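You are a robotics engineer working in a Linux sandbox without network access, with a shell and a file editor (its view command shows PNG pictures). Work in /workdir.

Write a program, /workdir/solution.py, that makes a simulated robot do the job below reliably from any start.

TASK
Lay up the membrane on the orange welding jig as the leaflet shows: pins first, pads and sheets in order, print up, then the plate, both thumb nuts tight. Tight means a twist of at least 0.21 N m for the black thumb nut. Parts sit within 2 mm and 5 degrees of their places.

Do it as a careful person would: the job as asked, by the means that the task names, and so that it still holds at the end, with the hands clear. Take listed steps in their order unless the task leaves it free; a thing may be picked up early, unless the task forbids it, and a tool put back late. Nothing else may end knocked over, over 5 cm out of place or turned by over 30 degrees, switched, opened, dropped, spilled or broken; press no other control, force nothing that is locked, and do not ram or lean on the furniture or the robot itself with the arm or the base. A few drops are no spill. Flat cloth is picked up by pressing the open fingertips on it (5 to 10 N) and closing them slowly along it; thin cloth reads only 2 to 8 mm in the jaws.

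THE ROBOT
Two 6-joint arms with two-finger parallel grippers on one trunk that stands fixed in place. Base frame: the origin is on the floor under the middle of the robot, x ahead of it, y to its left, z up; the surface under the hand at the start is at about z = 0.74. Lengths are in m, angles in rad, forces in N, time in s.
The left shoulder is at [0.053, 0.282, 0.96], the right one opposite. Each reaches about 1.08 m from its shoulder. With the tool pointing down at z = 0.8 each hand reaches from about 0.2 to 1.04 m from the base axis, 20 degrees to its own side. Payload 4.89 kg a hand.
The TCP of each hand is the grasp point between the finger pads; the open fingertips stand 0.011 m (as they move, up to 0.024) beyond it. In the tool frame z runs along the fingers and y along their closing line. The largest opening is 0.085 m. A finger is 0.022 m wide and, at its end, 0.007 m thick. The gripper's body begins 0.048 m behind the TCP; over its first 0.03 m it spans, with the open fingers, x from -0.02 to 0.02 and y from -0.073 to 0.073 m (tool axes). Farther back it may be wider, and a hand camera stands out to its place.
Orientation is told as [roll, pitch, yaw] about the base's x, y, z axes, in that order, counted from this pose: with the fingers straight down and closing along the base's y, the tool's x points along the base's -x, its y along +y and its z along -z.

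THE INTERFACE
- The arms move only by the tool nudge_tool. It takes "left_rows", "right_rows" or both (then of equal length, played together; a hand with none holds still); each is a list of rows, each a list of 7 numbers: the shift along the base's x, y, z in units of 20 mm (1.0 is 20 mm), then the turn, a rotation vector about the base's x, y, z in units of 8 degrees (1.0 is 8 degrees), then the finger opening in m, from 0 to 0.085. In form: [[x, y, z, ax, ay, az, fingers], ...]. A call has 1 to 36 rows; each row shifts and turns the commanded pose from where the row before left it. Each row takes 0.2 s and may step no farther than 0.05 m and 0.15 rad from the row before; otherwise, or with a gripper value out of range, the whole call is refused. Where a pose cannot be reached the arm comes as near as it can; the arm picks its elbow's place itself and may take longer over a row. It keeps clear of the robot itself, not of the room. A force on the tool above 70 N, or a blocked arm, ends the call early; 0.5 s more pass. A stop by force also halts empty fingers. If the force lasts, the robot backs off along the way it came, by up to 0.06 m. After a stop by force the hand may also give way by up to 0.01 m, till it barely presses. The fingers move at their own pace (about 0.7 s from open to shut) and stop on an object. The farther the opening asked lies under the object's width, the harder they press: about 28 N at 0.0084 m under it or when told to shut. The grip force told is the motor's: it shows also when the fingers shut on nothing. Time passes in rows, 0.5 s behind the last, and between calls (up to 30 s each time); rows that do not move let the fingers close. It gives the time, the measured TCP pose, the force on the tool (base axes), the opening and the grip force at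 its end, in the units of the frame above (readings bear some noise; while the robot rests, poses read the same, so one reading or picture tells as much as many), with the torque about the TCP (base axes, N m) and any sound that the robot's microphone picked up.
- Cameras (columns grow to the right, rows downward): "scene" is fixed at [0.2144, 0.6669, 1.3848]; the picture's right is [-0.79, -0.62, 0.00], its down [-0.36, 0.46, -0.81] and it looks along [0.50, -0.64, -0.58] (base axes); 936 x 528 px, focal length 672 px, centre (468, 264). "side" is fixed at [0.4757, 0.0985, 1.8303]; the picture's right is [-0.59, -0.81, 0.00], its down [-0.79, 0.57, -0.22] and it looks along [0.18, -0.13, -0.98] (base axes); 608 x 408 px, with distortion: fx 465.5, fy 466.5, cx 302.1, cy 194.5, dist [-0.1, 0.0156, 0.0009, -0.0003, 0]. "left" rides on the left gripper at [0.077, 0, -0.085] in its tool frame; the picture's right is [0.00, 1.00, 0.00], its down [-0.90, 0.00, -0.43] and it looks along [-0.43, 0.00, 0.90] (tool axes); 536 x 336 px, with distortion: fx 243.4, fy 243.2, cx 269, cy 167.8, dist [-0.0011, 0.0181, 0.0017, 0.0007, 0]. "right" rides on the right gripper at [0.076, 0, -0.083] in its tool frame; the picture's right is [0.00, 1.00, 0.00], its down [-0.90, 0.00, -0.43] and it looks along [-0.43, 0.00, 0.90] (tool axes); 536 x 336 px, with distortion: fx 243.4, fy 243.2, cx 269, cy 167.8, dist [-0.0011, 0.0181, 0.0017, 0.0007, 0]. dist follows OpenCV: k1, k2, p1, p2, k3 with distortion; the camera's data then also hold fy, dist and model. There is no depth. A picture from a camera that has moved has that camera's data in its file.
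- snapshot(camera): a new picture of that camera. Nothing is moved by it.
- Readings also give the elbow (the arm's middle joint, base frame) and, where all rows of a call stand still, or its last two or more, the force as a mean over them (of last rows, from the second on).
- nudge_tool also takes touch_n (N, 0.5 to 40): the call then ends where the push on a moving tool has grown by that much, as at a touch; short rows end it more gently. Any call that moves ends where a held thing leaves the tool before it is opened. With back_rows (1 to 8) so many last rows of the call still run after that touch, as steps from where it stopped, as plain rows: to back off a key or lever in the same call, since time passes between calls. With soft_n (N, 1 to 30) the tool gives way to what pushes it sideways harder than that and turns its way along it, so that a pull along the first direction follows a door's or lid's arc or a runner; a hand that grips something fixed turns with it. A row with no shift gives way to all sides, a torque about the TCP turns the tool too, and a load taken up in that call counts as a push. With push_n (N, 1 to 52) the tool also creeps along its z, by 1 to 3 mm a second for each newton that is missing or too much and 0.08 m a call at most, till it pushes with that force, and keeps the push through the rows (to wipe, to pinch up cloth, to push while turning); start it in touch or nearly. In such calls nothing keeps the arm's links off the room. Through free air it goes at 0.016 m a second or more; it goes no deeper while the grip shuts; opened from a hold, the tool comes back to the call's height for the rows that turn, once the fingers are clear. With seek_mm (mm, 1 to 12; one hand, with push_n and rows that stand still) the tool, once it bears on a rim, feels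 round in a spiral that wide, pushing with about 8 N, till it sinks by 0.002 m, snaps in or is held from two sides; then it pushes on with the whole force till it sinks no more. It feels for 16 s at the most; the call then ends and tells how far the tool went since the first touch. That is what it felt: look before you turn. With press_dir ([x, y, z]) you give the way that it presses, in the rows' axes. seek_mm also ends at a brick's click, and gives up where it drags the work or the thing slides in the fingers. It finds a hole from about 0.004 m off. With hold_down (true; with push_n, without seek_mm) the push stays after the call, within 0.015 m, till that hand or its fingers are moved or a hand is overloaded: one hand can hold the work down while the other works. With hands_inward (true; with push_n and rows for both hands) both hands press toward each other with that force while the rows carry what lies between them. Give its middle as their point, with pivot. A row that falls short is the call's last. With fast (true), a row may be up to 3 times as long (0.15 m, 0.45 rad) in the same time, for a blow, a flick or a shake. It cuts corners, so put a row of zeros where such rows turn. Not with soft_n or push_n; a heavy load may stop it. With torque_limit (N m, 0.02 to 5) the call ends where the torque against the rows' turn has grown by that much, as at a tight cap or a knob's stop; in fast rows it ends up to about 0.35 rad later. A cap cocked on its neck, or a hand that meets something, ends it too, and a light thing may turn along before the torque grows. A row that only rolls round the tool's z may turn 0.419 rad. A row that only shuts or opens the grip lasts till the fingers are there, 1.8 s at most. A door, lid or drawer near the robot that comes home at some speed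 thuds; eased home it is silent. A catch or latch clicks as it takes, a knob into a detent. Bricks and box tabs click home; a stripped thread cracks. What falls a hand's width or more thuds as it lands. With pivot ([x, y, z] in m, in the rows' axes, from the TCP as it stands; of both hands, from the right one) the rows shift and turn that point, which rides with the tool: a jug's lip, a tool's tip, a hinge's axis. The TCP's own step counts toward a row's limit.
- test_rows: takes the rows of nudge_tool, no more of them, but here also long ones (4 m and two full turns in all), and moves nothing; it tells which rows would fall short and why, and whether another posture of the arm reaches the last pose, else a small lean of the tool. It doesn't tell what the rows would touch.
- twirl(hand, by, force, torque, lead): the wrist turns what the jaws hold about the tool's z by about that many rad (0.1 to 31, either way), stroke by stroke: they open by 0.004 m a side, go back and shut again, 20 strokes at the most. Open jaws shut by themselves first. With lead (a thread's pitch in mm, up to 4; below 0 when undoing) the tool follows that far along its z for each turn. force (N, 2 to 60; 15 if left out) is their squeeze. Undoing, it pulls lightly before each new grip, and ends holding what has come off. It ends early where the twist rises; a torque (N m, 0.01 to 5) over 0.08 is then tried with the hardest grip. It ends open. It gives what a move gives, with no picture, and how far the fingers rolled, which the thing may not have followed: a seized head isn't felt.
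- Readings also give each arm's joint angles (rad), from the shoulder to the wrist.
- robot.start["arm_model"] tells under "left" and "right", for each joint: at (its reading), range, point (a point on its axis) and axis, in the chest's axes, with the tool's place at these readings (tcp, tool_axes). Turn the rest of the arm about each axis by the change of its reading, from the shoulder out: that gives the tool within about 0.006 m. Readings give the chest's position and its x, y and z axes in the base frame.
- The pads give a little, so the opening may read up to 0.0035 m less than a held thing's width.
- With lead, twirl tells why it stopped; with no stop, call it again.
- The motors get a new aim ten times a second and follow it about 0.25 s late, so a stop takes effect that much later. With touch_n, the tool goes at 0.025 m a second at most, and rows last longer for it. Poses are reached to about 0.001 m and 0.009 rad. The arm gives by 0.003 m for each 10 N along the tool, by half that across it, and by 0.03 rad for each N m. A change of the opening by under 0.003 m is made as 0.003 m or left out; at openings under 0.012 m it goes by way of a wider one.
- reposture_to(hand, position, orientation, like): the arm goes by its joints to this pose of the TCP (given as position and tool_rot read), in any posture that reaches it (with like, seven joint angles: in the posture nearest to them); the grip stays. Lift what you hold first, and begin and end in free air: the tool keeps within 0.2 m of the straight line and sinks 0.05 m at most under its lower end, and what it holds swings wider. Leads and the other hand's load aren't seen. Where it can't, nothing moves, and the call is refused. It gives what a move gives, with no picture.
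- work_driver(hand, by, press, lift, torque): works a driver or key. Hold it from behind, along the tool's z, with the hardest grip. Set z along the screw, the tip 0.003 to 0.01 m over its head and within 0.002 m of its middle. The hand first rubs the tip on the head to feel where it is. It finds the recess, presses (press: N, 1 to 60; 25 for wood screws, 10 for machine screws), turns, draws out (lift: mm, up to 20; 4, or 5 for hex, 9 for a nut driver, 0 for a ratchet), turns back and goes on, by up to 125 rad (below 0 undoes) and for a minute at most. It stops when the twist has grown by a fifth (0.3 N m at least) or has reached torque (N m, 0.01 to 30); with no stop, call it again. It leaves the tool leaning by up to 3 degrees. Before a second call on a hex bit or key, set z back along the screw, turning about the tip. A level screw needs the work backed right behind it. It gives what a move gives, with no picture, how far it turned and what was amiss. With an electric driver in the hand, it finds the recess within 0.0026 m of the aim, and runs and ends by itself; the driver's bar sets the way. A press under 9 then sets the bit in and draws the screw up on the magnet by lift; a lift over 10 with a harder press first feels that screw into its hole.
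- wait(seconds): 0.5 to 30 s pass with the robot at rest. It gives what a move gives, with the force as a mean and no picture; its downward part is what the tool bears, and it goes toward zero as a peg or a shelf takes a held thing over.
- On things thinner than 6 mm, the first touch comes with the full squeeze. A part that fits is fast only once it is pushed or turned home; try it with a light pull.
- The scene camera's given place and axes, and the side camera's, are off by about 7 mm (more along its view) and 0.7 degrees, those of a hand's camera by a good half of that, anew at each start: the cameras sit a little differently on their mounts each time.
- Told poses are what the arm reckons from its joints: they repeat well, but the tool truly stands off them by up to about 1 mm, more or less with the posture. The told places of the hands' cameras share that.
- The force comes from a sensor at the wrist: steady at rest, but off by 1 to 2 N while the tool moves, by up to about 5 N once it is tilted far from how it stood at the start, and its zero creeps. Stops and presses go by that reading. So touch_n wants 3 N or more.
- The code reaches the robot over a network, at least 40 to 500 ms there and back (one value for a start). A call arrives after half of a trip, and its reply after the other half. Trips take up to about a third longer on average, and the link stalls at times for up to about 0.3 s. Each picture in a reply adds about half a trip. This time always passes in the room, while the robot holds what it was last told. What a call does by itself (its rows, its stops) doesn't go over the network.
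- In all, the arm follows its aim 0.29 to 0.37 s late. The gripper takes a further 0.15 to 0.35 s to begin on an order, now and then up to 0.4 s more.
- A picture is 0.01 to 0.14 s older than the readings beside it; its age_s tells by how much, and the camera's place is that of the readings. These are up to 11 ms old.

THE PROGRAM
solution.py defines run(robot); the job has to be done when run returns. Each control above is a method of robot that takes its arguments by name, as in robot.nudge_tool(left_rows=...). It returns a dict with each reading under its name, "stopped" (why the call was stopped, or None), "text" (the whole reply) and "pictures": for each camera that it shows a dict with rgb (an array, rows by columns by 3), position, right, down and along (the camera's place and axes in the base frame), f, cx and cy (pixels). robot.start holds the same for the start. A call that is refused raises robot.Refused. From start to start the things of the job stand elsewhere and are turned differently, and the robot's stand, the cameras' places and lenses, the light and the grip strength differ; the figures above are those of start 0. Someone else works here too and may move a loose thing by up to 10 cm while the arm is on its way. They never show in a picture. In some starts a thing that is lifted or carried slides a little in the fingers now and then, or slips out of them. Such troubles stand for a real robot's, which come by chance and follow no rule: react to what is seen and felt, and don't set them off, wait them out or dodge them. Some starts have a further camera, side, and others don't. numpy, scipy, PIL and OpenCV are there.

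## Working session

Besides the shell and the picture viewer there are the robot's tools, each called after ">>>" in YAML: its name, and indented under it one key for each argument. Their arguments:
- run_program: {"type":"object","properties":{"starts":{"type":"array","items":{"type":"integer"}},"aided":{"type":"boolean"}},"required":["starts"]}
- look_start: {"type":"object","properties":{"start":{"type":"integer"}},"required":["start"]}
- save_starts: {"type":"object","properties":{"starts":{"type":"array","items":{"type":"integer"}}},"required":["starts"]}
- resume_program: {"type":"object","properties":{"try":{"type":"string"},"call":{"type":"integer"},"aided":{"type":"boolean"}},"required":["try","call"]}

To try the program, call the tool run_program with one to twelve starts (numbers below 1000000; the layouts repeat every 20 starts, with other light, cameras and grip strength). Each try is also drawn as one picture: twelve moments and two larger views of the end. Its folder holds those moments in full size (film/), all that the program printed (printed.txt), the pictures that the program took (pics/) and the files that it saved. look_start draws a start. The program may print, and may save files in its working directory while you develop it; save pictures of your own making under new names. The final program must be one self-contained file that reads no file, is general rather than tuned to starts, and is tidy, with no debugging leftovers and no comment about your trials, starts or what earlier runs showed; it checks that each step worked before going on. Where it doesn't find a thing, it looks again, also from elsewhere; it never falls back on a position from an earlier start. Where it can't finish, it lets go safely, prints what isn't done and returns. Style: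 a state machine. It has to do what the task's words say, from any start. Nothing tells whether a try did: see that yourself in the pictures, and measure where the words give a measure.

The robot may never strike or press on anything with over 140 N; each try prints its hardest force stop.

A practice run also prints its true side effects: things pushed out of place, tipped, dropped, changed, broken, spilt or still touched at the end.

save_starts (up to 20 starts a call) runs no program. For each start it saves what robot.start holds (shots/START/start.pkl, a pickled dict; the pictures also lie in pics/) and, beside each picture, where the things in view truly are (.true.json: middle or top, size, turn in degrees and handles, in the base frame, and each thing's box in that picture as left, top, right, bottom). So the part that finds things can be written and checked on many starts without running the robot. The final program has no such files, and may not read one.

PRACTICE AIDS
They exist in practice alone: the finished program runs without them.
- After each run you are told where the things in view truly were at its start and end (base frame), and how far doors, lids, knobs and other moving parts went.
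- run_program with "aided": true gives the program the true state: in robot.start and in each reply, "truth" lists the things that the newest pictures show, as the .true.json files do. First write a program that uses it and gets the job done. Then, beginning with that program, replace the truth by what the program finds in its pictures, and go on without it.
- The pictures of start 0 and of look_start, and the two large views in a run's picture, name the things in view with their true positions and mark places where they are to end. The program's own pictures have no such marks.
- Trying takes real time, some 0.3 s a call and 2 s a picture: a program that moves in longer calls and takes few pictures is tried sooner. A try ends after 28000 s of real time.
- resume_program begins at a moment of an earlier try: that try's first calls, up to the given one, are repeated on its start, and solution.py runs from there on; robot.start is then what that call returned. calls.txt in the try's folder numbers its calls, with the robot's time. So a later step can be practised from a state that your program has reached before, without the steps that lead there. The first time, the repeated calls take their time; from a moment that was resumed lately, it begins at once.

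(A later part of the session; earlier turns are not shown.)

```bash
cd /workdir && cat dev/src/e_bench.py dev/src/f_arm.py dev/src/g_plan.py
```

```text
SURE_SCORE = 1.0        # for a new find: its pattern's score and its fit's together
LEAST_SCORE = 0.38      # for the fit of a part where it is expected


class Bench:
    """What is known of the bench: the fixed things and the parts, each as a Box."""

    def __init__(self, jig):
        self.jig, self.height = jig, jig.p[2]
        self.fixed = [Box('jig', jig, BASE_SIZE), Box('jig', jig, BED_SIZE)]
        self.fixed += [Box('stud', jig * Pose((x, y, 0)), STUD_SIZE) for x, y in STUDS]
        self.parts = []
        self.doubts = []        # finds that a second look did not bear out
        self.whole = (jig.p[:2] + (0.075, 0), (0.345, 0.44))
        self.first_views, self.first_parts = [], []     # the bench as it was found

    def boxes(self, *but):
        """Everything but these boxes and kinds."""
        return [box for box in self.fixed + self.parts if box not in but and box.kind not in but]

    def near(self, point, *but):
        """What a hand at work near a point might meet."""
        return [box for box in self.boxes(*but) if np.linalg.norm(box.middle - point) < 0.2 + max(box.size)]

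    def supports(self):
        return [box for box in self.fixed + self.parts if box.kind in ('jig', 'holder', *LAYERS)]

    def of_kind(self, kind):
        return [box for box in self.fixed + self.parts if box.kind == kind and not box.placed]

    def missing(self, kind):
        return LEAFLET.count(kind) - sum(part.kind == kind for part in self.parts)

    def undisturbed(self, part):
        return any(map(part.coincides, self.first_parts))

    def ceiling(self):
        """A height that is clear of all but the leaflet."""
        return max(box.top for box in self.boxes('leaflet', 'wall')) + 0.012

    def forget(self, part):
        self.parts = [other for other in self.parts if other is not part]

    def update(self, views, area, wanted):
        """Check the loose parts against views of an area, and look for those missing; the wanted kind may have fallen."""
        if not self.of_kind('leaflet'):
            self.fixed += find_leaflet(views, area, self.height)
        if not self.of_kind('holder'):
            self.fixed += find_holder(views, area, self.height)
        for part in self.parts:
            inside = np.all(abs(part.middle[:2] - area[0]) < area[1])
            if inside and not part.placed and sum(view.shows(part.middle) for view in views) > 1:
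                self.confirm(views, part)
        if self.first_views:
            self.look_for(FallScan(self, views, area, wanted))
        for kind in LAYERS:
            self.look_for(Scan(self, views, area, kind))
        if not self.first_views:
            self.add_racks()
        for kind in ('nut', 'pin'):
            self.look_for(Scan(self, views, area, kind))
        if not self.first_views:
            self.first_views, self.first_parts = views, [copy(part) for part in self.parts]

    def look_for(self, scan):
        if not self.missing(scan.kind):
            return
        guesses = [(score + self.refit(scan.views, part), part) for score, part in scan.guesses()]
        for score, part in sorted(guesses, key=lambda guess: 0.3 * sum(map(guess[1].coincides, self.doubts)) - guess[0]):
            if score > SURE_SCORE and self.missing(part.kind) and not any(map(part.coincides, self.parts)):
                self.parts.append(part)

    def confirm(self, views, part):
        """Correct a part's pose from views, or forget it if they do not show it."""
        shown = self.refit(views, part) > LEAST_SCORE
        if not shown:
            self.forget(part)
            self.doubts.append(part)
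        return shown

    def refit(self, views, part):
        """Give a part the pose that agrees best with the views and with what it can rest on; returns the score."""
        best = -np.inf
        for score, pose in refit(views, part):
            guess = Box(part.kind, pose)
            score -= 50 * self.bed_down(guess)
            if score > best:
                best, part.pose = score, guess.pose
        return best

    def ground(self, points):
        """The height of what is under each of these points."""
        return np.max([np.where(box.covers(points, -0.002), box.top, self.height)
                       for box in self.boxes(*PROFILES, 'leaflet', 'wall')], 0)

    def bed_down(self, part):
        """Bring a pin or nut that nearly rests to rest; returns how far a part floats or is sunk into the bench."""
        if part.kind in LAYERS:
            return max(self.height - part.corners()[:, 2].min() - 0.003, 0)
        propped = self.ground(part.hull()).max() > self.ground(part.middle)
        for tilt in (0, np.pi) if part.kind == 'nut' else (np.pi / 2,):
            if abs(part.pose.tilt - tilt) < (0.15 if propped else 0.35):
                part.pose = Box.about(part.kind, Pose.flat(*part.middle, part.pose.hinge).tipped(tilt)).pose
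        tip = part.pose(part.size * UP)
        for bushing in self.jig([(*xy, BED_SIZE[2] - 0.005) for xy in BUSHINGS]) if part.kind == 'pin' else ():
            if 0.0035 < np.hypot(*(tip - bushing)[:2]) < 0.012 and 0.024 < (tip - bushing)[2] < 0.032:
                axis = unit(tip - bushing)      # it is cocked in the bushing's mouth
                part.pose = Pose(tip - part.size[2] * axis, turn(np.cross(UP, axis)))
        hull = part.hull()
        gap = np.min(hull[:, 2] - self.ground(hull))
        if part.pose.tilt > 0.6 and abs(gap) < 0.005:
            part.pose = part.pose.shifted(-gap * UP)
        return max(gap - 0.003, self.height - hull[:, 2].min() - 0.003, 0)

    def add_racks(self):
        """A rack stands under each row of sheets: three bars on two low rails."""
        left = [part for part in self.parts if part.kind in LAYERS and part.kind != 'plate']
        while left:
            row = [part for part in left if abs(left[0].pose.inverse()(part.pose.p)[1]) < 0.1]
            left = [part for part in left if part not in row]
            middle = np.mean([part.pose.p for part in row], 0)
            frame = Pose.flat(*middle[:2], self.height, row[0].pose.yaw)
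            half = max(abs(frame.inverse()(part.pose.p)[0]) for part in row) + RACK_OVERHANG
            self.fixed += [Box('rack', frame * Pose((0, y, 0)), (2 * half, 0.015, RACK_HEIGHT)) for y in RACK_BARS]
            self.fixed += [Box('rack', frame * Pose((x * (half - 0.008), 0, 0)), (0.017, 0.16, 0.005)) for x in (-1, 1)]

    def seats(self, kind):
        """The free places for a part of this kind, as points in the jig's frame."""
        placed = [part for part in self.parts if part.placed]
        stack = BED_SIZE[2] + sum(part.size[2] for part in placed if part.kind in LAYERS)
        if kind in LAYERS:
            return [np.array([0, 0, stack])]
        points = [np.r_[xy, PIN_SEAT] for xy in BUSHINGS] if kind == 'pin' else [np.r_[xy, stack] for xy in STUDS]
        return [point for point in points
                if not any(part.kind == kind and part.covers(self.jig(point)) for part in placed)]

    def seat_under(self, part):
        """The free place that a part has found by itself, though it may not be right down; or None."""
        pose = self.jig.inverse() * part.pose
        turned = abs(pose.yaw) * part.size[1] / 2 if part.kind in LAYERS else 0.0
        for seat in self.seats(part.kind):
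            if np.hypot(*(pose.p - seat)[:2]) + turned < 0.0035 and pose.p[2] < seat[2] + 0.016 and part.upright:
                return seat
        return None

    def spots(self, part):
        """Free places on the bench in front of the jig, where either hand gets at a part."""
        points = [self.jig.p + (x, y, 0) for x in (-0.13, -0.16, -0.11, -0.19) for y in (0, 0.04, -0.04, 0.08, -0.08)]
        boxes = self.boxes(part)
        room = [min(gaps(Box(part.kind, Pose(point)).corners()[None], np.eye(3), boxes).min(), 0.05) for point in points]
        return [points[k] for k in np.argsort(-np.round(room, 2), kind='stable')[:5] if room[k] > 0.008]


# ---------------------------------------------------------------- the arms

class Link:
    """Calls the robot and keeps its latest readings."""

    def __init__(self, robot):
        self.robot = robot
        self.reply = robot.start

    def call(self, control, **arguments):
        try:
            reply = getattr(self.robot, control)(**arguments)
        except self.robot.Refused as refusal:
            raise Trouble(f'{control} was refused: {refusal}')
        if 'time_s' in reply:
            self.reply = reply
        return reply


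class Arm:
    """One arm: its readings, its reach, its moves and its camera."""

    def __init__(self, link, name):
        self.link, self.name = link, name
        self.side = 1 if name == 'left' else -1
        self.opening = min(self.width, WIDE_OPEN)
        self.aim = self.pose            # the commanded pose, from which the next rows count
        self.mounting = np.zeros(6)
        self.jig = None                 # the jig's pose as this arm reckons it
        start = link.robot.start
        model = start['arm_model'][name]
        point, across = np.array(model['point']), np.array(model['axis'][1])
        in_plane = point - np.outer(point @ across, across)
        self.shoulder = np.array(start['chest position']) + point[0]
        self.stretch = sum(np.linalg.norm(in_plane[a] - in_plane[b]) for a, b in ((3, 1), (4, 3)))
        self.offset = (point[6] - point[0]) @ across
        self.hand = (model['tcp'] - point[5]) @ model['tool_axes'][2]
        self.wrist = np.sqrt(np.sum((model['tcp'] - point[5]) ** 2) - self.hand ** 2)

    def reading(self, what):
        return np.array(self.link.reply[f'{self.name}_{what}'], float)

    @property
    def pose(self):
        R = Rotation.from_euler('xyz', self.reading('tool_rot')).as_matrix() @ FINGERS_DOWN
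        return Pose(self.reading('position'), R)

    @property
    def width(self):
        return float(self.reading('gripper_width'))

    def posture(self, tool):
        """With the tool at this pose: the reach to spare, the arm's heading and the wrist's roll."""
        wrist = tool.p - self.hand * tool.R[:, 2] - self.shoulder
        radius = max(np.hypot(*wrist[:2]), abs(self.offset) + 1e-3)
        heading = np.arctan2(wrist[1], wrist[0]) - np.arcsin(self.offset / radius)
        across = np.array([-np.sin(heading), np.cos(heading), 0.0])
        ahead = unit(np.cross(tool.R[:, 2], across))
        spare = self.stretch - np.linalg.norm(wrist - self.offset * across - self.wrist * ahead)
        return spare, heading, np.arctan2(-ahead @ tool.R[:, 1], -ahead @ tool.R[:, 0])

    def reaches(self, tool):
        spare, _, roll = self.posture(tool)
        return spare > 0.013 and abs(roll) < 2.9 and tool.p[1] * self.side > -0.22

    def leaning_out(self, tool, pivot):
        """The pose, leaned about a point by as much as it takes to reach it."""
        axis = np.cross(unit((pivot - self.shoulder) * (1, 1, 0)), UP)
        for lean in np.arange(0, 0.9, 0.05):
            leaned = Pose(pivot, turn(lean * axis)) * tool.shifted(-pivot)
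            if self.posture(leaned)[0] > 0.014:
                break
        return leaned

    def path(self, poses, step):
        """Poses from one to the next in straight lines, with the wrist inside its range."""
        path = [poses[0]]
        for start, goal in zip(poses, poses[1:]):
            a, b = split_axes(start.R), split_axes(goal.R)
            for angles, pose in ((a, start), (b, goal)):
                heading = self.posture(pose)[1]
                angles[0] = heading + wrap(angles[0] - heading)
            turning = abs(b[0] - a[0]) + np.linalg.norm(b[1:] - a[1:])
            count = int(np.ceil(max(np.linalg.norm(goal.p - start.p) / step, turning / 0.145) - 1e-4))
            for share in np.arange(1, count + 1) / max(count, 1):
                angles = a + share * (b - a)
                path.append(Pose(start.p + share * (goal.p - start.p), tool_axes(angles[0], angles[1:])))
        return path

    def call(self, control, aim=None, **arguments):
        """Make a call that moves this arm, and follow where its commanded pose has got to."""
        reply = self.link.call(control, **arguments)
        arrived = aim and not reply['stopped'] and aim.near(self.pose, 0.0018, 0.012)
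        self.aim = aim.toward(self.pose, 0.3) if arrived else self.pose
        return reply

    def move(self, *poses, opening=None, step=0.04, rest=1, **options):
        """Go through poses and rest for some rows; returns why it was stopped, or None."""
        if opening is not None:
            self.opening = float(np.clip(opening, 0.0, WIDE_OPEN))
        path = self.path([self.aim, *poses], step)
        path += [path[-1]] * rest
        for first in range(0, len(path) - 1, 36):
            part = path[first:first + 37]
            rows = [[*((b.p - a.p) / 0.02).tolist(),
                     *(turn_vector(b.R @ a.R.T) / np.radians(8)).tolist(), self.opening]
                    for a, b in zip(part, part[1:])]
            stopped = self.call('nudge_tool', part[-1], **{f'{self.name}_rows': rows}, **options)['stopped']
            if stopped:
                return stopped
        return None

    def go(self, *poses, **options):
        """A move through free air."""
        stopped = self.move(*poses, **options)
        if stopped or not self.pose.near(poses[-1], 0.008, 0.05):
            raise Trouble(f'the {self.name} arm was {stopped or "unable to reach its aim"}')

    def settle(self, goal):
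        """Go to a pose nearby, as exactly as the steps of the joints allow."""
        for _ in range(4):
            if self.pose.near(goal, 0.0007, 0.006):
                break
            self.go(goal)

    def advance(self, shift, touch):
        """Go slowly by a shift, or up to a touch; returns how much of the way is left."""
        goal = self.aim.shifted(shift)
        self.move(goal, step=0.003, touch_n=touch)
        return (goal.p - self.pose.p) @ unit(shift)

    def lower(self, z, touch):
        """Go straight down to a height, or to a touch; returns how far above that height it ended."""
        return self.advance(min(z - self.aim.p[2], -1e-4) * UP, touch)

    def jaws(self, opening):
        self.move(opening=opening, rest=3)

    def look(self, opening=None):
        """A picture, blind where the fingers are, or where they would be at this opening."""
        picture = self.link.call('snapshot', camera=self.name)['pictures'][self.name]
        return View(picture, self.pose, opening or self.width, self.mounting)


# ---------------------------------------------------------------- planning a grip

@dataclass
class Hold:
    """How a kind of part is held."""
    room: tuple         # by how much the jaws are wider than the part as they come, the roomiest first
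    squeeze: float      # by how much they are asked to be narrower than it
    contact: float      # height of the contact over its underside
    depths: tuple       # how far the fingertips go under the contact, when straight and when leaning


HOLDS = {'pin': Hold((0.014, 0.006), 0.006, 0.019, (0.004, 0.008)),
         'nut': Hold((0.015, 0.008), 0.006, 0.012, (0.007, 0.010)),
         'plate': Hold((0.014, 0.008), 0.010, 0.006, (0.004, 0.0045))}
SHEET_HOLD = Hold((0.014, 0.008), 0.004, 0.0, (0.008, 0.008))
LEAST_DEPTH = 0.0036        # the fingertips are chamfered
LEANS = (0.0, 0.2, 0.35, 0.5, 0.65, 0.8, 0.95)
YAWS = degrees(0, 360, 10)


@dataclass
class Plan:
    part: Box
    grip: Pose = None       # the tool in the part's frame
    width: float = None     # of the part between the jaws
    cost: float = 0.0
    rest: float = None      # the tilt at which the part is set down on the bench, unless it goes onto the jig
    pressing: bool = False  # whether the fingertips have to press on what the part lies on
    arm: Arm = None
    opening: float = None
    start: Pose = None      # of the part
    goal: Pose = None
    held: Pose = None       # the grip as last seen

    @property
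    def hold(self):
        return HOLDS.get(self.part.kind, SHEET_HOLD)

    @property
    def way(self):
        """From where the fingers come."""
        return self.part.pose.R[:, 2] if self.part.kind in LAYERS else UP


def pinch(width, depth, lean):
    """A tool that shuts along x on the origin, its fingertips this much lower. Its camera is toward y, and uppermost."""
    R = turn((lean, 0, 0)) @ tool_axes(-np.pi / 2)
    slope = max(np.tan(lean), 1e-6)
    chord = (-depth * slope, min(depth / slope, FINGER_WIDTH / np.cos(lean) - depth * slope))
    lowest_corner = np.array([0, -np.mean(chord), -depth])
    return Pose(lowest_corner + FINGER_WIDTH / 2 * R[:, 0] - fingertip(width) * R[:, 2], R)


def pinches(hold, width):
    """Each pinch that may hold a part, with its lean and how much worse it is than the best."""
    for lean in LEANS:
        full = hold.depths[1 if lean else 0]
        for depth in {max(share * full, LEAST_DEPTH) for share in (1, 0.7, 0.45)}:
            yield pinch(width, depth, lean), lean, 2 * lean + 1.5 * (1 - depth / full)


def layer_grips(part):
    """A layer is taken by its long edges, best with most of it in view of the camera."""
    plan = Plan(part, width=part.size[0])
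    heavy = part.kind == 'plate'
    offsets = np.linspace(-0.06, 0.06, 7) if heavy else np.r_[np.arange(-0.111, 0.11, 0.011), 0.114]
    for end, offset in product((0, np.pi), offsets):
        frame = Pose.flat(0, 0, plan.hold.contact, end) * Pose((0, offset, 0))
        cost = 30 * abs(offset) if heavy else 10 * abs(offset - 0.021) + 1000 * max(abs(offset) - 0.05, 0) ** 2
        for tool, _, penalty in pinches(plan.hold, plan.width):
            yield replace(plan, grip=frame * tool, cost=cost + penalty)
        if part.kind == 'pad':
            yield replace(plan, grip=frame * pinch(plan.width, -0.0012, 0.0), cost=cost + 4, pressing=True)


def round_grips(part, on_bench):
    """A pin or nut goes onto the jig only from a straight grip; else it is set down, and righted step by step."""
    plan, tilt = Plan(part), part.pose.tilt
    if part.kind == 'nut':
        rests = [rest for rest in (0.0, np.pi / 2, np.pi) if -0.5 < tilt - rest < 2.0]
    else:
        rests = [0.0] if tilt < 0.6 else [0.0, np.pi / 2] if on_bench else [np.pi / 2]
    manners = [(part.size[0], plan.hold.contact, end, rests) for end in (0, np.pi)[:1 if part.upright else 2]]
    if part.kind == 'pin' and tilt > 1.2:       # between its two ends
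        manners += [(part.size[2], part.size[2] / 2, end, [np.pi / 2]) for end in (np.pi / 2, -np.pi / 2)]
    for width, height, end, rests in manners:
        frame = Pose(height * UP).tipped(0 if part.upright else -tilt) * Pose.flat(0, 0, 0, end)
        for tool, lean, penalty in pinches(plan.hold, width):
            if part.upright and not lean:
                yield replace(plan, grip=frame * tool, width=width, cost=penalty)
            for rest, side in product(rests, (0.0,) if lean else (0.0, -0.007, 0.007)):
                cost = 10 + 6 * rest + penalty + 100 * abs(side) + (width != part.size[0])
                yield replace(plan, grip=frame * tool.shifted((0, side, 0)), width=width, cost=cost, rest=rest)


def starts(part):
    """The poses that a part may be taken to have, each with a penalty: the jaws turn it into line as they shut."""
    if part.kind == 'plate':
        return [(part.pose.nudged((0, 0, abs(cant) * part.size[0] / 2, 0, cant, 0)), 12 * abs(cant))
                for cant in (0.0, -0.04, 0.04, -0.07, 0.07)]
    if part.kind in LAYERS:
        return [(part.pose, 0.0)]
    tilt = 0.0 if part.upright else part.pose.tilt
    skews = (0.0, -0.3, 0.3, -0.6, 0.6, -0.9, 0.9) if tilt > 0.6 else (0.0,)
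    hinges = [(yaw, 0.0) for yaw in YAWS] if np.sin(tilt) < 0.1 else [(part.pose.hinge + a, 12 * abs(a)) for a in skews]
    return [(Box.about(part.kind, Pose.flat(*part.middle, hinge).tipped(tilt)).pose, cost) for hinge, cost in hinges]


class Planner:
    """Chooses the arm, the grip and the goal for a part."""

    def __init__(self, bench):
        self.bench = bench
        self.failures = []      # tool poses from which a part could not be taken

    def aloft(self, tool, load=None):
        """The pose, raised until the hand and its load (a Box in the tool's frame, which may sag) are clear."""
        points = hand_solids(tool, 0.02).reshape(-1, 3)
        if load is not None:
            points = np.vstack([points, tool(load.corners()) - 0.08 * load.size[1] * UP])
        return tool.shifted(max(self.bench.ceiling() - points[:, 2].min(), 0) * UP)

    def cost(self, arm, tool, openings, boxes, way=UP):
        """How awkward it is to come down to a pose and to have these openings there; infinite if it cannot be done."""
        if not arm.reaches(tool):
            return np.inf
        solids = np.vstack([hand_solids(tool, opening) for opening in openings])
        over_bench = solids[..., 2].min() - self.bench.height
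        if over_bench < 0.0005 or not arm.reaches(tool.shifted(max(STUD_SIZE[2] + 0.025 - over_bench, 0) * UP)):
            return np.inf
        solids = np.vstack([solids, *(hand_solids(tool, openings[0]) + rise * way for rise in (0.02, 0.05))])
        room = gaps(solids, tool.R, boxes) if boxes else np.ones(1)
        if room.min() < 0.0005:
            return np.inf
        wanted = np.array([0.03 if box.kind in ('leaflet', 'wall') else 0.01 for box in boxes])
        spare, _, roll = arm.posture(tool)
        return np.sum(np.maximum(1 - room / wanted, 0) ** 2) + 0.03 * roll ** 2 + 0.3 * max(1 - spare / 0.08, 0)

    def goals(self, plan):
        """Where the part may go: its free places on the jig, or spots on the bench."""
        part = plan.part
        if plan.rest is None:
            yaws = [0.0] if part.kind in LAYERS else YAWS
            return [plan.arm.jig * Pose.flat(*seat, yaw) for seat in self.bench.seats(part.kind) for yaw in yaws]
        resting = Box.about(part.kind, Pose().tipped(plan.rest))
        part_low = resting.hull()[:, 2].min()
        hand_low = hand_solids(resting.pose * plan.grip, plan.width)[..., 2].min() - 0.001
        low = np.clip(hand_low, part_low - 0.007, part_low)
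        yaws = (0.0, np.pi) if plan.rest == np.pi / 2 else YAWS[::3]
        return [Pose.flat(*spot - low * UP, yaw) * resting.pose for spot in self.bench.spots(part) for yaw in yaws]

    def with_start(self, plan):
        """The plan with the least awkward way to take the part."""
        boxes, hull = self.bench.near(plan.part.middle, plan.part), plan.part.hull()
        options = []
        for (start, penalty), (rank, room) in product(starts(plan.part), enumerate(plan.hold.room)):
            tool = start * plan.grip
            opening = round(2 * abs((hull - tool.p) @ tool.R[:, 1]).max() + room, 3)
            penalty += 0.3 * rank + 3 * sum(tool.near(failure, 0.005, 0.12) for failure in self.failures)
            cost = plan.cost + penalty + self.cost(plan.arm, tool, (opening, plan.width), boxes, plan.way)
            options.append(replace(plan, start=start, opening=opening, cost=cost))
        return min(options, key=lambda option: option.cost)

    def with_goal(self, plan):
        """The plan with the least awkward goal."""
        stack = [part for part in self.bench.parts if part.placed and part.kind in LAYERS]
        boxes = self.bench.near(self.bench.jig.p, plan.part, *stack)
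        options = [replace(plan, cost=np.inf)]
        for goal in self.goals(plan):
            cost = self.cost(plan.arm, goal * plan.grip, (plan.width + plan.hold.room[-1], plan.width), boxes)
            options.append(replace(plan, goal=goal, cost=plan.cost + cost + 3 * np.linalg.norm(goal.p - plan.start.p)))
        return min(options, key=lambda option: option.cost)

    def plan(self, part, arms):
        """The best plan for one of these arms; its cost is infinite if there is none."""
        on_bench = part.hull()[:, 2].min() < self.bench.height + 0.002 and abs(part.pose.tilt - np.pi / 2) < 0.05
        grips = layer_grips(part) if part.kind in LAYERS else round_grips(part, on_bench)
        best = Plan(part, cost=np.inf)
        for grip, arm in product(sorted(grips, key=lambda grip: grip.cost), arms):
            if grip.cost < best.cost:
                plan = self.with_start(replace(grip, arm=arm))
                if plan.cost < best.cost:
                    best = min(best, self.with_goal(plan), key=lambda option: option.cost)
        return best
```

```bash
cd /workdir && cat dev/src/h_job.py; cat dev/debug.py dev/build.sh
```

```text
# ---------------------------------------------------------------- the job

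# Where a hand looks from, for the left hand: its place relative to the jig and its yaw or pitch.
CALIBRATION_LOOKS = (((0, 0, 0.135), 0.0), ((0, -0.07, 0.125), np.pi / 2), ((0, 0, 0.16), -0.8),
                     ((0, 0.07, 0.125), -np.pi / 2), ((0, 0.10, 0.095), -np.pi / 2))
SURVEY_LOOKS = (((-0.15, 0.09, 0.20), 0.0), ((0.0, 0.09, 0.20), 0.0), ((0.14, 0.09, 0.19), 0.0),
                ((0.22, 0.30, 0.20), -0.3), ((0.14, 0.30, 0.19), 0.0), ((0.0, 0.30, 0.20), 0.0),
                ((-0.15, 0.30, 0.20), 0.0))
SURVEY_SHIFTS = ((0, 0, 0), (0.03, -0.07, -0.02), (-0.06, 0.05, -0.02))
SEARCH_LOOKS = ((0.07, 0.05), (-0.02, 0.05), (-0.11, 0.05), (-0.11, -0.05), (-0.02, -0.05), (0.07, -0.05))
GATE = 0.25                 # how far along the jig's axis a layer is still clear of the studs
THREAD_PITCH_MM, TIGHT_TORQUE = 1.25, 0.30
MOST_TRIES = 16             # in one step of the leaflet


class Job:
    """The state machine. Each state is a method that returns the next state, or None at the end."""

    def __init__(self, robot):
        self.link = Link(robot)
        self.arms = [Arm(self.link, 'left'), Arm(self.link, 'right')]
        self.bench = self.planner = self.plan = None
        self.step = 0           # how many steps of the leaflet are done
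        self.tries = self.surveys = 0
        self.holding = False
        self.focus = None       # the place to look at if there is trouble
        self.failed = None      # the state that had trouble last

    def run(self):
        state = self.find_jig
        while state:
            try:
                state = state()
            except (Trouble, ValueError, cv2.error) as trouble:
                print(f'{state.__name__}: {trouble}')
                self.tries += 1
                self.failed = state
                state = None if state == self.finish else self.finish if state == self.recover else self.recover
        if self.step < len(LEAFLET):
            print('Not done:', ', '.join(LEAFLET[self.step:]))

    # ------------------------------------------------------------ getting about

    def load(self, arm):
        """What the arm holds, as a Box in its tool's frame."""
        if self.holding and arm is self.plan.arm:
            return Box(self.plan.part.kind, self.plan.held.inverse())
        return None

    def aloft(self, arm, tool):
        return self.planner.aloft(tool, self.load(arm))

    def travel(self, arm, goal, opening=None):
        """Rise over the things on the bench, go round the leaflet if need be, and end at goal."""
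        ends = [self.aloft(arm, pose) for pose in (arm.aim, goal)]
        tall = self.bench.of_kind('leaflet') + self.bench.of_kind('wall')
        load = self.load(arm)

        def room(pose):
            solids = [*hand_solids(pose, WIDE_OPEN), *([pose(load.corners())] if load else [])]
            return gaps(np.array(solids), pose.R, tall).min() if tall else 1.0

        wanted = min(0.02, *(room(pose) - 0.002 for pose in ends))
        for back in (0.0, 0.08, 0.16, 0.24):
            way = [ends[0], *(pose.shifted((-back, 0, 0)) for pose in ends), ends[1]]
            if all(room(pose) > wanted for pose in arm.path(way, 0.02)):
                break
        else:
            raise Trouble('there is no way past the leaflet')
        if opening is not None and ends[0].p[2] > arm.aim.p[2] + 0.002:
            arm.go(ends[0])
        arm.go(*way, goal, opening=opening, step=0.025 if load else 0.045)

    def park(self, arm):
        goal = Pose((0.46, 0.44 * arm.side + self.bench.jig.p[1] / 2, self.bench.height + 0.24), tool_axes(0))
        if np.linalg.norm(arm.pose.p - goal.p) > 0.02:
            self.travel(arm, goal)

    def use(self, arm):
        """Make room for this arm."""
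        for other in self.arms:
            if other is not arm:
                self.park(other)

    def nearest_arm(self, point):
        return min(self.arms, key=lambda arm: abs(arm.pose.p[1] - point[1]))

    def looks(self, arm, poses, at=None):
        """Views from as many of these poses as the arm gets to; it leans about a point to reach far ones."""
        self.use(arm)
        views = []
        for pose in poses:
            pose = self.aloft(arm, arm.leaning_out(pose, pose.p if at is None else at))
            if self.planner.cost(arm, pose, (WIDE_OPEN,), self.bench.boxes()) < np.inf:
                self.travel(arm, pose, WIDE_OPEN)
                views.append(arm.look())
        return views

    def feel(self, arm, point, force=4.0, reach=0.004):
        """How much higher than a point the end of a shut finger meets something."""
        axes = tool_axes(np.copysign(np.pi / 2, split_axes(arm.aim.R)[0]))
        touch = Pose(point + fingertip(0.0) * UP + 0.004 * axes[:, 1], axes)
        self.travel(arm, touch.shifted((reach + 0.025) * UP), 0.0)
        higher = arm.lower(touch.p[2] - reach, force) - reach
        arm.go(self.aloft(arm, arm.aim))
        return higher

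    # ------------------------------------------------------------ states: getting to know the bench

    def find_jig(self):
        views = []
        for x, y, z, pitch in ((0.56, 0.22, 0.28, 0.0), (0.60, 0.18, 0.34, -0.3), (0.50, 0.30, 0.34, -0.15)):
            for arm in self.arms:
                arm.go(Pose((x, y * arm.side, BENCH + z), tool_axes(0, (0, pitch))), opening=WIDE_OPEN)
                views.append(arm.look())
            jig = find_jig(views, ((0.65, 0), (0.4, 0.5)), BENCH)
            if jig:
                self.bench = Bench(jig)
                self.planner = Planner(self.bench)
                return self.calibrate
        raise Trouble('the jig is not in sight')

    def calibrate(self):
        """Each arm feels the height of the jig's bed, and fits the jig and its camera's mounting."""
        rough = self.bench.jig
        for arm in self.arms:
            arm.mounting = np.zeros(6)
            views = self.looks(arm, [Pose(rough.p + np.multiply(place, (1, arm.side, 1)), tool_axes(yaw * arm.side))
                                     for place, yaw in CALIBRATION_LOOKS])
            higher = self.feel(arm, rough(BED_SIZE[2] * UP), reach=0.015)
            fit = fit_jig(views, rough.shifted(higher * UP))
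            if abs(higher) > 0.013 or fit.share < 0.7:
                raise Trouble(f'the {arm.name} arm cannot make out the jig')
            arm.jig, arm.mounting = fit.pose, fit.mounting
        left, right = (arm.jig for arm in self.arms)
        self.bench = Bench(Pose((left.p + right.p) / 2, left.R))
        self.planner = Planner(self.bench)
        return self.survey

    def survey(self):
        """Both hands look over the whole bench, each time from other places."""
        origin = self.bench.jig.p
        shift = SURVEY_SHIFTS[self.surveys % len(SURVEY_SHIFTS)]
        self.surveys += 1
        views = []
        for arm in sorted(self.arms, key=lambda arm: abs(arm.pose.p[1] - origin[1])):
            views += self.looks(arm, [Pose(origin + np.add(place, shift) * (1, arm.side, 1), tool_axes(0, (0, pitch)))
                                      for place, pitch in SURVEY_LOOKS])
        self.bench.update(views, self.bench.whole, LEAFLET[self.step])
        return self.choose

    def search(self):
        """Look round the place of the last trouble."""
        kind, (x, y, _) = LEAFLET[self.step], self.focus
        spin = Pose.flat(x, y, self.bench.height + 0.15, 0.25 * (self.tries % 3 - 1))
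        views = self.looks(self.nearest_arm(self.focus), [spin * Pose((*place, 0), FINGERS_DOWN) for place in SEARCH_LOOKS])
        self.bench.update(views, ((x, y), (0.25 if kind in LAYERS else 0.14,) * 2), kind)
        return self.survey if self.bench.missing(kind) else self.choose

    # ------------------------------------------------------------ states: taking a part

    def choose(self):
        """Take a part that the next step calls for: one that has strayed, else the handiest."""
        if self.step == len(LEAFLET) or self.tries > MOST_TRIES:
            return self.finish
        self.tries += 1
        kind = LEAFLET[self.step]
        parts = sorted(self.bench.of_kind(kind), key=self.bench.undisturbed)
        self.focus = parts[0].middle if parts else None
        seat = self.bench.seat_under(parts[0]) if parts and kind != 'nut' else None
        check = self.check_pin if kind == 'pin' else self.check_layer
        if seat is not None and self.failed != check:
            arm = self.nearest_arm(self.focus)
            self.use(arm)
            self.plan = Plan(parts[0], arm=arm, goal=arm.jig * Pose(seat))
            return check
        plans = [self.planner.plan(part, self.arms) for part in parts]
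        self.plan = min(plans, key=lambda plan: plan.cost + 100 * self.bench.undisturbed(plan.part), default=None)
        if not plans or self.plan.cost == np.inf:
            raise Trouble(f'no {kind} can be gripped' if parts else f'no {kind} is in sight')
        return self.inspect

    def inspect(self):
        """Look at the part from close by, and plan the grip anew on what is seen."""
        arm, part = self.plan.arm, self.plan.part
        self.focus = part.middle
        tool = self.plan.start * self.plan.grip
        poses = [tool.nudged((x, y, -0.075, 0, 0, 0)) for x, y in ((-0.05, 0.03), (-0.01, -0.04), (0, 0))]
        if not self.bench.confirm(self.looks(arm, poses, part.middle), part):
            raise Trouble(f'the {part.kind} is not where it seemed to be')
        self.plan = self.planner.plan(part, [arm])
        return self.pick if self.plan.cost < np.inf else self.choose

    def pick(self):
        plan = self.plan
        arm, part, way = plan.arm, plan.part, plan.way
        tool = plan.start * plan.grip
        self.planner.failures.append(tool)
        rise = (part.hull() @ way).max() + 0.006 - (hand_solids(tool, plan.width) @ way).min()
        above = tool.shifted(rise * way)
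        self.travel(arm, self.aloft(arm, above), plan.opening)
        arm.go(above)
        arm.settle(above)
        if arm.advance(-rise * way, 5.0) > 0.0015:
            raise Trouble(f'the fingers met something on their way to the {part.kind}')
        if plan.pressing:
            arm.move(rest=5, push_n=3)
            arm.move(opening=plan.width - plan.hold.squeeze, rest=6, push_n=3)
        arm.jaws(plan.width - plan.hold.squeeze)
        self.holding, plan.held = True, plan.grip
        self.check_hold()
        self.planner.failures.pop()
        seat = self.bench.seat_under(part) if part.kind == 'nut' else None
        if seat is not None:
            plan.goal = arm.jig * Pose(seat)
            return self.tighten
        if plan.rest is not None:
            return self.set_down
        return {'pin': self.insert_pin, 'nut': self.start_nut}.get(part.kind, self.carry_layer)

    def grips_part(self):
        return abs(self.plan.arm.width - self.plan.width) < 0.002

    def check_hold(self):
        if not self.grips_part():
            raise Trouble(f'the {self.plan.part.kind} is not in the jaws')

    def carry(self, tool):
        """Lift the part gently, and bring it over a pose of the tool."""
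        arm = self.plan.arm
        arm.go(self.aloft(arm, arm.aim), step=0.012)
        self.check_hold()
        self.travel(arm, self.aloft(arm, tool))

    def look_at_grip(self):
        """See how the part sits in the jaws; they hide a pin."""
        self.check_hold()
        plan = self.plan
        kind = plan.part.kind
        if kind != 'pin':
            view = plan.arm.look(0.075)
            if kind == 'nut':
                fit = fit_nut([view], view.tool * plan.held.inverse(), (0.0005, 0.002, 0.0003, 0, 0, 0))
            else:
                fit = fit_held_layer(view, kind, plan.held)
            if fit.share > 0.45:
                plan.held = fit.pose.inverse() * view.tool

    def held_pose(self):
        """The pose of the part in the jaws, in the jig's frame."""
        arm = self.plan.arm
        return arm.jig.inverse() * arm.pose * self.plan.held.inverse()

    def let_go(self, pose):
        """Open the jaws and rise; the part is then reckoned to be at this pose."""
        plan = self.plan
        self.holding, plan.part.pose, self.focus = False, pose, pose.p
        plan.arm.jaws(plan.width + plan.hold.room[-1])
        plan.arm.go(self.aloft(plan.arm, plan.arm.aim), step=0.015)

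    def set_down(self):
        """Put the part where it can be gripped anew."""
        plan = self.plan
        tool = plan.goal * plan.grip
        self.carry(tool)
        plan.arm.go(tool.shifted(0.015 * UP))
        plan.arm.lower(tool.p[2] - 0.002, 3.5)
        self.check_hold()
        self.let_go(plan.goal)
        return self.choose

    # ------------------------------------------------------------ states: fitting a part

    def tool_for(self, pose):
        """The tool's pose that puts the part in the jaws at a pose in the jig's frame."""
        plan = self.plan
        tool = plan.arm.jig * pose * plan.held
        if self.planner.cost(plan.arm, tool, (plan.width,), self.bench.boxes(plan.part)) == np.inf:
            raise Trouble(f'the {plan.part.kind} sits too crookedly in the jaws')
        return tool

    def align(self, height):
        """Hold the part over its place with its underside at this height, going by what the camera sees."""
        plan = self.plan
        goal = plan.arm.jig.inverse() * plan.goal
        goal.p[2] = height
        for _ in range(4):
            self.look_at_grip()
            miss = goal.inverse() * self.held_pose()
            if np.hypot(*miss.p[:2]) + abs(miss.yaw) * plan.part.size[1] / 2 < 0.0008 and miss.near(Pose(), 0.002, 0.025):
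                return
            tool = self.tool_for(goal)
            plan.arm.go(tool)
            plan.arm.settle(tool)

    def sink(self, height, touch, slack):
        """Lower a pin or nut to a height on the jig, feeling round for the hole if it stops short by more than a slack."""
        arm = self.plan.arm
        arm.lower(arm.pose.p[2] + height - self.held_pose().p[2], touch)
        self.check_hold()
        if self.held_pose().p[2] > height + slack:
            arm.move(rest=3, push_n=10, seek_mm=4)
        if self.held_pose().p[2] > height + slack:
            raise Trouble(f'the {self.plan.part.kind} does not go home')

    def insert_pin(self):
        plan = self.plan
        self.carry(plan.goal * plan.grip)
        self.align(BED_SIZE[2] + 0.004)
        self.sink(PIN_SEAT - 0.002, 6.0, 0.006)
        self.let_go(plan.goal)
        return self.check_pin

    def check_pin(self):
        if abs(self.feel(self.plan.arm, self.plan.goal(SIZES['pin'][2] * UP))) > 0.002:
            raise Trouble('the pin is not felt in its bushing')
        return self.next_step

    def carry_layer(self):
        """From a rack, a layer is kept low over the bars and then over the jig's axis, so that it cannot fall far."""
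        plan = self.plan
        arm, start = plan.arm, self.held_pose()
        if plan.part.kind == 'plate' or abs(start.p[1]) < GATE - 0.02 or not start.near(Pose(start.p), 1, 0.2):
            self.carry(plan.goal * plan.grip)
            return self.lay_layer
        x, y, z = start.p + 0.02 * UP
        gate = np.copysign(GATE, y)
        way = (Pose((x, y, z), start.R), Pose((x, gate, z)), Pose((0, gate, z)))
        arm.go(*(arm.jig * pose * plan.held for pose in way), step=0.02)
        self.look_at_grip()
        arm.go(*(self.tool_for(Pose((0, y, STUD_SIZE[2] + 0.012))) for y in (gate, 0)), step=0.025)
        return self.lay_layer

    def lay_layer(self):
        """Lower the layer over the studs until the fingertips are just above the stack, and let it settle."""
        plan = self.plan
        arm = plan.arm
        for _ in range(4):
            self.align(STUD_SIZE[2] + 0.005)
            above = arm.aim
            tips = hand_solids(arm.pose, plan.width)[..., 2].min()
            lowest = min(tips - 0.0015, arm.jig(self.held_pose().p)[2] + 0.001)
            arm.lower(arm.pose.p[2] + plan.goal.p[2] - lowest, 6.0)
            self.look_at_grip()
            if self.held_pose()([(*stud, 0) for stud in STUDS])[:, 2].max() < STUD_SIZE[2] - 0.006:
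                self.let_go(plan.goal)
                return self.check_layer
            arm.go(above.shifted(0.01 * UP), step=0.012)
        raise Trouble(f'the {plan.part.kind} does not go over the studs')

    def check_layer(self):
        """See that the layer is uppermost, and feel that it lies flat; press it down where it does not."""
        arm, part, goal = self.plan.arm, self.plan.part, self.plan.goal
        top = goal.shifted(part.size[2] * UP)
        if part.kind != 'pad':
            over = Pose(goal.p + 0.09 * UP, tool_axes(np.copysign(np.pi / 2, split_axes(arm.aim.R)[0])))
            views = self.looks(arm, [over.nudged((0.035, 0, 0, 0, 0, 0))], goal.p)
            if not any(shows_on_top(view, part.kind, LEAFLET[self.step - 1], top) for view in views):
                raise Trouble(f'the {part.kind} is not seen on the stack')
        for y in (0, -0.055, 0.055, 0, 0.055, -0.055, 0):
            higher = self.feel(arm, top((0, y, 0)), 8.0 if y else 4.0)
            if abs(higher) < 0.0013 and not y:
                return self.next_step
            if not -0.002 < higher < 0.012:
                break
        raise Trouble(f'the {part.kind} does not lie flat on the stack')

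    def start_nut(self):
        self.carry(self.plan.goal * self.plan.grip)
        self.align(STUD_SIZE[2] + 0.004)
        self.sink(STUD_SIZE[2] - 0.009, 4.0, 0.007)
        return self.tighten

    def tighten(self):
        plan = self.plan
        self.holding, plan.part.pose, self.focus = False, plan.goal, plan.goal.p
        for _ in range(6):
            reply = plan.arm.call('twirl', hand=plan.arm.name, by=31, lead=THREAD_PITCH_MM, torque=TIGHT_TORQUE)
            if 'rose to the torque' in reply['text']:
                self.let_go(plan.goal)
                return self.check_nut
        raise Trouble('the nut does not get tight')

    def check_nut(self):
        if abs(self.feel(self.plan.arm, self.plan.goal((0, 0, SIZES['nut'][2])))) > 0.002:
            raise Trouble('the nut is not felt down on the plate')
        return self.next_step

    def next_step(self):
        self.plan.part.pose, self.plan.part.placed = self.plan.goal, True
        print(f'Step {self.step + 1} is done: {self.plan.part.kind}')
        self.step += 1
        self.tries, self.failed, self.planner.failures = 0, None, []
        return self.choose

    # ------------------------------------------------------------ states: trouble and the end

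    def recover(self):
        """Free the hand, and find out anew where things are."""
        plan = self.plan
        if self.holding:
            plan.arm.jaws(plan.arm.opening)
            if self.grips_part():
                return self.release if self.failed == self.set_down else self.put_back
            self.bench.forget(plan.part)
            self.let_go(plan.arm.pose * plan.held.inverse())
        if self.tries > MOST_TRIES:
            return self.finish
        if not all(arm.jig for arm in self.arms):
            return self.calibrate if self.bench else self.find_jig
        return self.survey if self.focus is None or self.failed == self.search else self.search

    def put_back(self):
        """A layer goes back to where it was, and a pin or nut to a free spot."""
        plan = self.plan
        aside = self.planner.with_goal(replace(plan, rest=0.0)) if plan.part.kind in PROFILES else None
        plan.goal = aside.goal if aside and aside.cost < np.inf else plan.start
        return self.set_down

    def release(self):
        """Put the part down on whatever is under it."""
        plan = self.plan
        arm = plan.arm
        arm.lower(arm.pose.p[2] + self.bench.height - arm.pose(self.load(arm).corners())[:, 2].min(), 3.5)
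        self.bench.forget(plan.part)
        self.let_go(arm.pose * plan.held.inverse())
        return self.recover

    def finish(self):
        if self.bench:
            for arm in self.arms:
                self.park(arm)
        return None


def run(robot):
    Job(robot).run()


# ======== dev only
import pickle, traceback, time as _time
_LOG=open('log.txt','w'); _SH=[]; _ST={'state':'','truth':[],'job':None}; _VERBOSE=True; _DROP={'rate':0,'left':None,'rng':None,'n':0}
np.set_printoptions(precision=4,suppress=True,linewidth=200)
def _log(*a): _print(*a,file=_LOG); _LOG.flush()
_print=print
_call=Link.call
def _inject(self,k):
    job=_ST['job']; key=[a for a in k if a.endswith('rows')]
    if not (job and job.holding and _DROP['left'] is not None and key) or 'seek_mm' in k or 'push_n' in k: return None
    rows=k[key[0]]; moving=[i for i,r in enumerate(rows) if np.abs(r[:6]).max()>1e-6]
    w=0.3 if 'touch_n' in k else 1.0
    if len(moving)*w<=_DROP['left']: _DROP['left']-=len(moving)*w; return None
    i=moving[int(_DROP['left']/w)]; _DROP['left']=None; o=rows[0][6]; wide=job.plan.width+0.008
    _call(self,'nudge_tool',**{key[0]:rows[:i+1]+[[0]*6+[o]]})
    _call(self,'nudge_tool',**{key[0]:[[0]*6+[wide]]*3})
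    r=_call(self,'nudge_tool',**{key[0]:[[0]*6+[o]]*2}); r['stopped']='INJECTED DROP'; _DROP['n']+=1
    _log('!! INJECT',job.plan.part.kind,'at',job.held_pose().p.round(3)); return r
def _dcall(self,control,**k):
    r=(_inject(self,k) if control=='nudge_tool' else None) or _call(self,control,**k)
    if r.get('truth'): _ST['truth']=r['truth']
    if control!='snapshot':
        h='left' if 'left_rows' in k or k.get('hand')=='left' else 'right'
        extra=[l for l in r['text'].split('\n') if not l.startswith(('left_','right_','chest','time_s','truth')) and 'joints allow' not in l]
        opts={a:b for a,b in k.items() if not a.endswith('rows')}
        if opts or extra or _VERBOSE: _log(f"   {r['time_s']:.0f} {h[0]} {control} n={len(k.get(h+'_rows',[]))} {opts} p={r[h+'_position']} rot={r[h+'_tool_rot']} F={r[h+'_wrist_force']} T={r[h+'_wrist_torque']} w={r[h+'_gripper_width']} {r[h+'_gripper_force']} {' | '.join(extra)[:330]}")
    else: _ST['pic']=r['pictures'][k['camera']]
    return r
Link.call=_dcall
_look=Arm.look
def _dlook(self,*a):
    v=_look(self,*a); p=dict(_ST['pic']); p['rgb']=cv2.imencode('.png',p['rgb'])[1]; job=_ST['job']
    held=job.plan.held if job.holding else None
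    _SH.append(dict(pic=p,tag=_ST['state'],hand=self.name,tool=(v.tool.p,v.tool.R),w=v.opening,truth=self.link.reply.get('truth') or [],t=self.link.reply['time_s'],mount=self.mounting.copy(),step=job.step,held=held and (held.p,held.R),parts=job.bench and [(b.kind,b.pose.p,b.pose.R,b.placed) for b in job.bench.parts]))
    _log(f"   look #{len(_SH)-1}")
    return v
Arm.look=_dlook
def _near(kind,p):
    T=[t for t in _ST['truth'] if kind in t['name'] and (kind=='pin')==('register' in t['name'])]
    if not T: return ''
    t=min(T,key=lambda t:np.linalg.norm(p-t['centre'])); return f"truth {t['centre']} yaw {t['yaw']} tilt {t['tilt']} err {((p-t['centre'])*1000).round(1)}"
def _part(p): return f"{p.kind} {p.middle.round(4)} tilt {np.degrees(p.pose.tilt):.0f} yaw {np.degrees(p.pose.yaw if p.kind in LAYERS else p.pose.hinge):.0f}"
def _desc(p):
    if p.grip is None: return f"{_part(p.part)} NO GRIP {_near(p.part.kind,p.part.middle)}"
    t=p.start*p.grip; g=p.goal*p.grip
    return f"{_part(p.part)} {p.arm.name} c{p.cost:.1f} o{p.opening:.3f}{' PRESS' if p.pressing else ''} g{(p.grip.p*1000).round()} ang{np.degrees(split_axes(t.R)).round()} -> {'seat' if p.rest is None else f'rest{p.rest:.1f}'} {p.goal.p.round(3)} ang{np.degrees(split_axes(g.R)).round()} {_near(p.part.kind,p.part.middle)}"
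_refit=Bench.refit
def _drefit(self,views,part):
    a=_part(part); s=_refit(self,views,part); _ST['refit']=f"{a} -> {_part(part)} score {s:.2f}"; return s
Bench.refit=_drefit
_confirm=Bench.confirm
def _dconfirm(self,views,part):
    ok=_confirm(self,views,part)
    if not ok or _ST['state']=='inspect': _log('   confirm',ok,len(views),_ST['refit'],_near(part.kind,part.middle))
    return ok
Bench.confirm=_dconfirm
for _f in ('fit_held_layer','fit_nut'):
    def _w(f):
        def g(*a): _ST['fit']=r=f(*a); return r
        return g
    globals()[_f]=_w(globals()[_f])
_lag=Job.look_at_grip
def _dlag(self):
    before=self.plan.held; _ST['fit']=None; _lag(self); s=_ST['fit']
    if s:
        d=before*self.plan.arm.pose.inverse()*s.pose
        _log(f"   inhand share {s.share:.2f} n {s.count} d {(d.p*1000).round(1)} rot {np.degrees(turn_vector(d.R)).round(2)} {_near(self.plan.part.kind,Box(self.plan.part.kind,s.pose).middle)}")
Job.look_at_grip=_dlag
_feel=Job.feel
def _dfeel(self,*a,**k):
    h=_feel(self,*a,**k); _log(f"   feel {_ST['state']} {LEAFLET[self.step]} {h*1000:.1f}"); return h
Job.feel=_dfeel
def _wrap(name):
    f=getattr(Job,name)
    def g(self):
        _ST['state']=name; _ST['job']=self; t=_time.process_time(); _log(f"== {self.link.reply['time_s']:.0f} step {self.step} {name}")
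        try: r=f(self)
        except Trouble as e:
            _log('!! TROUBLE',name,e)
            if name=='choose': _log('   parts',[_part(p)+' '+_near(p.kind,p.middle) for p in self.bench.of_kind(LEAFLET[self.step])])
            raise
        except Exception: _log('!! EXC',traceback.format_exc()); raise
        if name=='pick' and _DROP['rate']:
            kind=self.plan.part.kind; rate=_DROP['rate'].get(kind,_DROP['rate'].get('sheet',0)) if self.tries<3 else 0
            _DROP['left']=_DROP['rng'].uniform(0.5,{'pin':16,'nut':18,'plate':18}.get(kind,26)) if _DROP['rng'].random()<rate else None
        if name in('choose','inspect') and self.plan and r.__name__!='finish': _log('   plan',_desc(self.plan),f'cpu {_time.process_time()-t:.1f}')
        if name=='calibrate': _log('   cal',[(a.jig.p,round(np.degrees(a.jig.yaw),2),(a.mounting*1000).round(1)) for a in self.arms])
        if name in('survey','search'): _log('   parts',[_part(p) for p in self.bench.parts if not p.placed and (name=='survey' or not self.bench.undisturbed(p))],'missing',[k for k in SIZES if self.bench.missing(k)],f'cpu {_time.process_time()-t:.1f}')
        return r
    g.__name__=name; setattr(Job,name,g)
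for _n in 'find_jig calibrate survey search choose inspect pick set_down insert_pin check_pin carry_layer lay_layer check_layer start_nut tighten check_nut next_step recover put_back release finish'.split(): _wrap(_n)
def print(*a,**k):
    if k or not str(a[0]).startswith('Step'): _print(f"[{_ST['job'].step}]",*(str(x)[:110] for x in a),**k)
def run(robot):
    job=Job(robot); _DROP['rng']=np.random.default_rng(int(robot.start['pictures']['scene']['rgb'].astype(int).sum())%100000)
    try: job.run()
    finally:
        pickle.dump(dict(shots=_SH,jigs={a.name:(a.jig.p,a.jig.R) for a in job.arms if a.jig}),open('data.pkl','wb'))
        _print('steps',job.step,'t',round(job.link.reply['time_s']),'cpu',round(_time.process_time()),'injected',_DROP['n'])
#!/bin/bash
# dev/build.sh [final | dev EXTRA.py ...]  -> solution.py
cd /workdir
cat dev/src/[a-h]_*.py > solution.py
if [ "$1" != final ]; then
cat dev/debug.py >> solution.py
shift; for f in "$@"; do cat $f >> solution.py; done
fi
python3 -m pyflakes solution.py 2>/dev/null || python3 -m py_compile solution.py
```

```bash
cd /workdir && ls runs | tail -12; cat tmp/lg; for r in 103 105 106 53 108 116; do echo "--- $r"; grep -a "feel\|TROUBLE\|EXC" runs/018_start$r/log.txt | awk '{printf "%s; ", substr($0,1,90)}' | cut -c1-1500; echo; done
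```

```text
016_start91
016_start92
016_start93
016_start94
016_start97
017_start3
018_start103
018_start105
018_start106
018_start108
018_start116
018_start53
#!/bin/bash
# tmp/lg RUN PATTERN BEFORE AFTER [n-th]
f=$(ls -d /workdir/runs/$1*|head -1)/log.txt
n=$(grep -n -- "$2" $f | sed -n "${5:-1}p" | cut -d: -f1)
sed -n "$((n-$3>0?n-$3:1)),$((n+$4))p" $f | sed 's/nudge_tool //; s/, /,/g; s/the commanded pose is now the measured one//' | cut -c1-${W:-250}
--- 103
   feel calibrate pin -0.6;    feel calibrate pin -0.4;    feel check_pin pin -0.2;    feel check_pin pin -0.2;    feel check_pin pin -0.2;    feel check_layer pad -0.1;    feel check_layer green -0.3;    feel check_layer yellow -0.4; !! TROUBLE inspect the white is not where it seemed to be;    feel check_layer white -0.3;    feel check_layer blue -0.2;    feel check_layer pad -0.2;    feel check_layer plate -0.4;    feel check_nut nut 0.1;    feel check_nut nut -0.3; 

--- 105
   feel calibrate pin -0.5;    feel calibrate pin -0.4;    feel check_pin pin -0.2; !! TROUBLE insert_pin the left arm was stopped in row 3 (left hand): the held thing left t;    feel check_pin pin -0.0;    feel check_pin pin -0.2;    feel check_layer pad -0.2;    feel check_layer green -0.1;    feel check_layer yellow -0.3;    feel check_layer white -0.3;    feel check_layer blue -0.3;    feel check_layer pad -0.5;    feel check_layer plate -0.2;    feel check_nut nut 0.0;    feel check_nut nut -0.1; 

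--- 106
   feel calibrate pin -0.5;    feel calibrate pin -0.9;    feel check_pin pin 0.0;    feel check_pin pin -0.1;    feel check_pin pin -0.1;    feel check_layer pad -0.1;    feel check_layer green 0.0;    feel check_layer yellow -0.3;    feel check_layer white -0.3;    feel check_layer blue -0.2;    feel check_layer pad -0.2;    feel check_layer plate -0.3;    feel check_nut nut 0.0;    feel check_nut nut -0.2; 

--- 53
   feel calibrate pin -0.6;    feel calibrate pin -0.5;    feel check_pin pin 0.1;    feel check_pin pin -0.1;    feel check_pin pin 0.0;    feel check_layer pad 0.1;    feel check_layer green -0.3;    feel check_layer yellow -0.1;    feel check_layer white 0.0; !! TROUBLE check_layer the blue is not seen on the stack; !! TROUBLE choose no blue can be gripped;    feel check_layer blue -0.2;    feel check_layer pad -0.1;    feel check_layer plate -0.1;    feel check_nut nut 0.0;    feel check_nut nut 0.1; 

--- 108
   feel calibrate pin -0.8;    feel calibrate pin -0.5;    feel check_pin pin 0.0;    feel check_pin pin 0.3; !! TROUBLE inspect the right arm was unable to reach its aim; !! TROUBLE inspect the right arm was unable to reach its aim; !! TROUBLE inspect the right arm was unable to reach its aim; !! TROUBLE inspect the right arm was unable to reach its aim; !! TROUBLE inspect the right arm was unable to reach its aim; !! TROUBLE inspect the right arm was unable to reach its aim; !! TROUBLE inspect the right arm was unable to reach its aim; !! TROUBLE inspect the right arm was unable to reach its aim; 

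--- 116
   feel calibrate pin -0.1;    feel calibrate pin -0.1;    feel check_pin pin -0.3;    feel check_pin pin -0.1;    feel check_pin pin -0.2;    feel check_layer pad -0.2;    feel check_layer green -0.3;    feel check_layer yellow -0.3;    feel check_layer white -0.4; !! TROUBLE lay_layer the blue does not go over the studs; !! TROUBLE lay_layer the blue does not go over the studs; !! TROUBLE lay_layer the blue does not go over the studs; !! TROUBLE lay_layer the blue does not go over the studs; !! TROUBLE lay_layer the blue does not go over the studs; !! TROUBLE lay_layer the blue does not go over the studs; !! TROUBLE lay_layer the blue does not go over the studs; !! TROUBLE lay_layer the blue does not go over the studs; !! TROUBLE lay_layer the blue does not go over the studs; 
```

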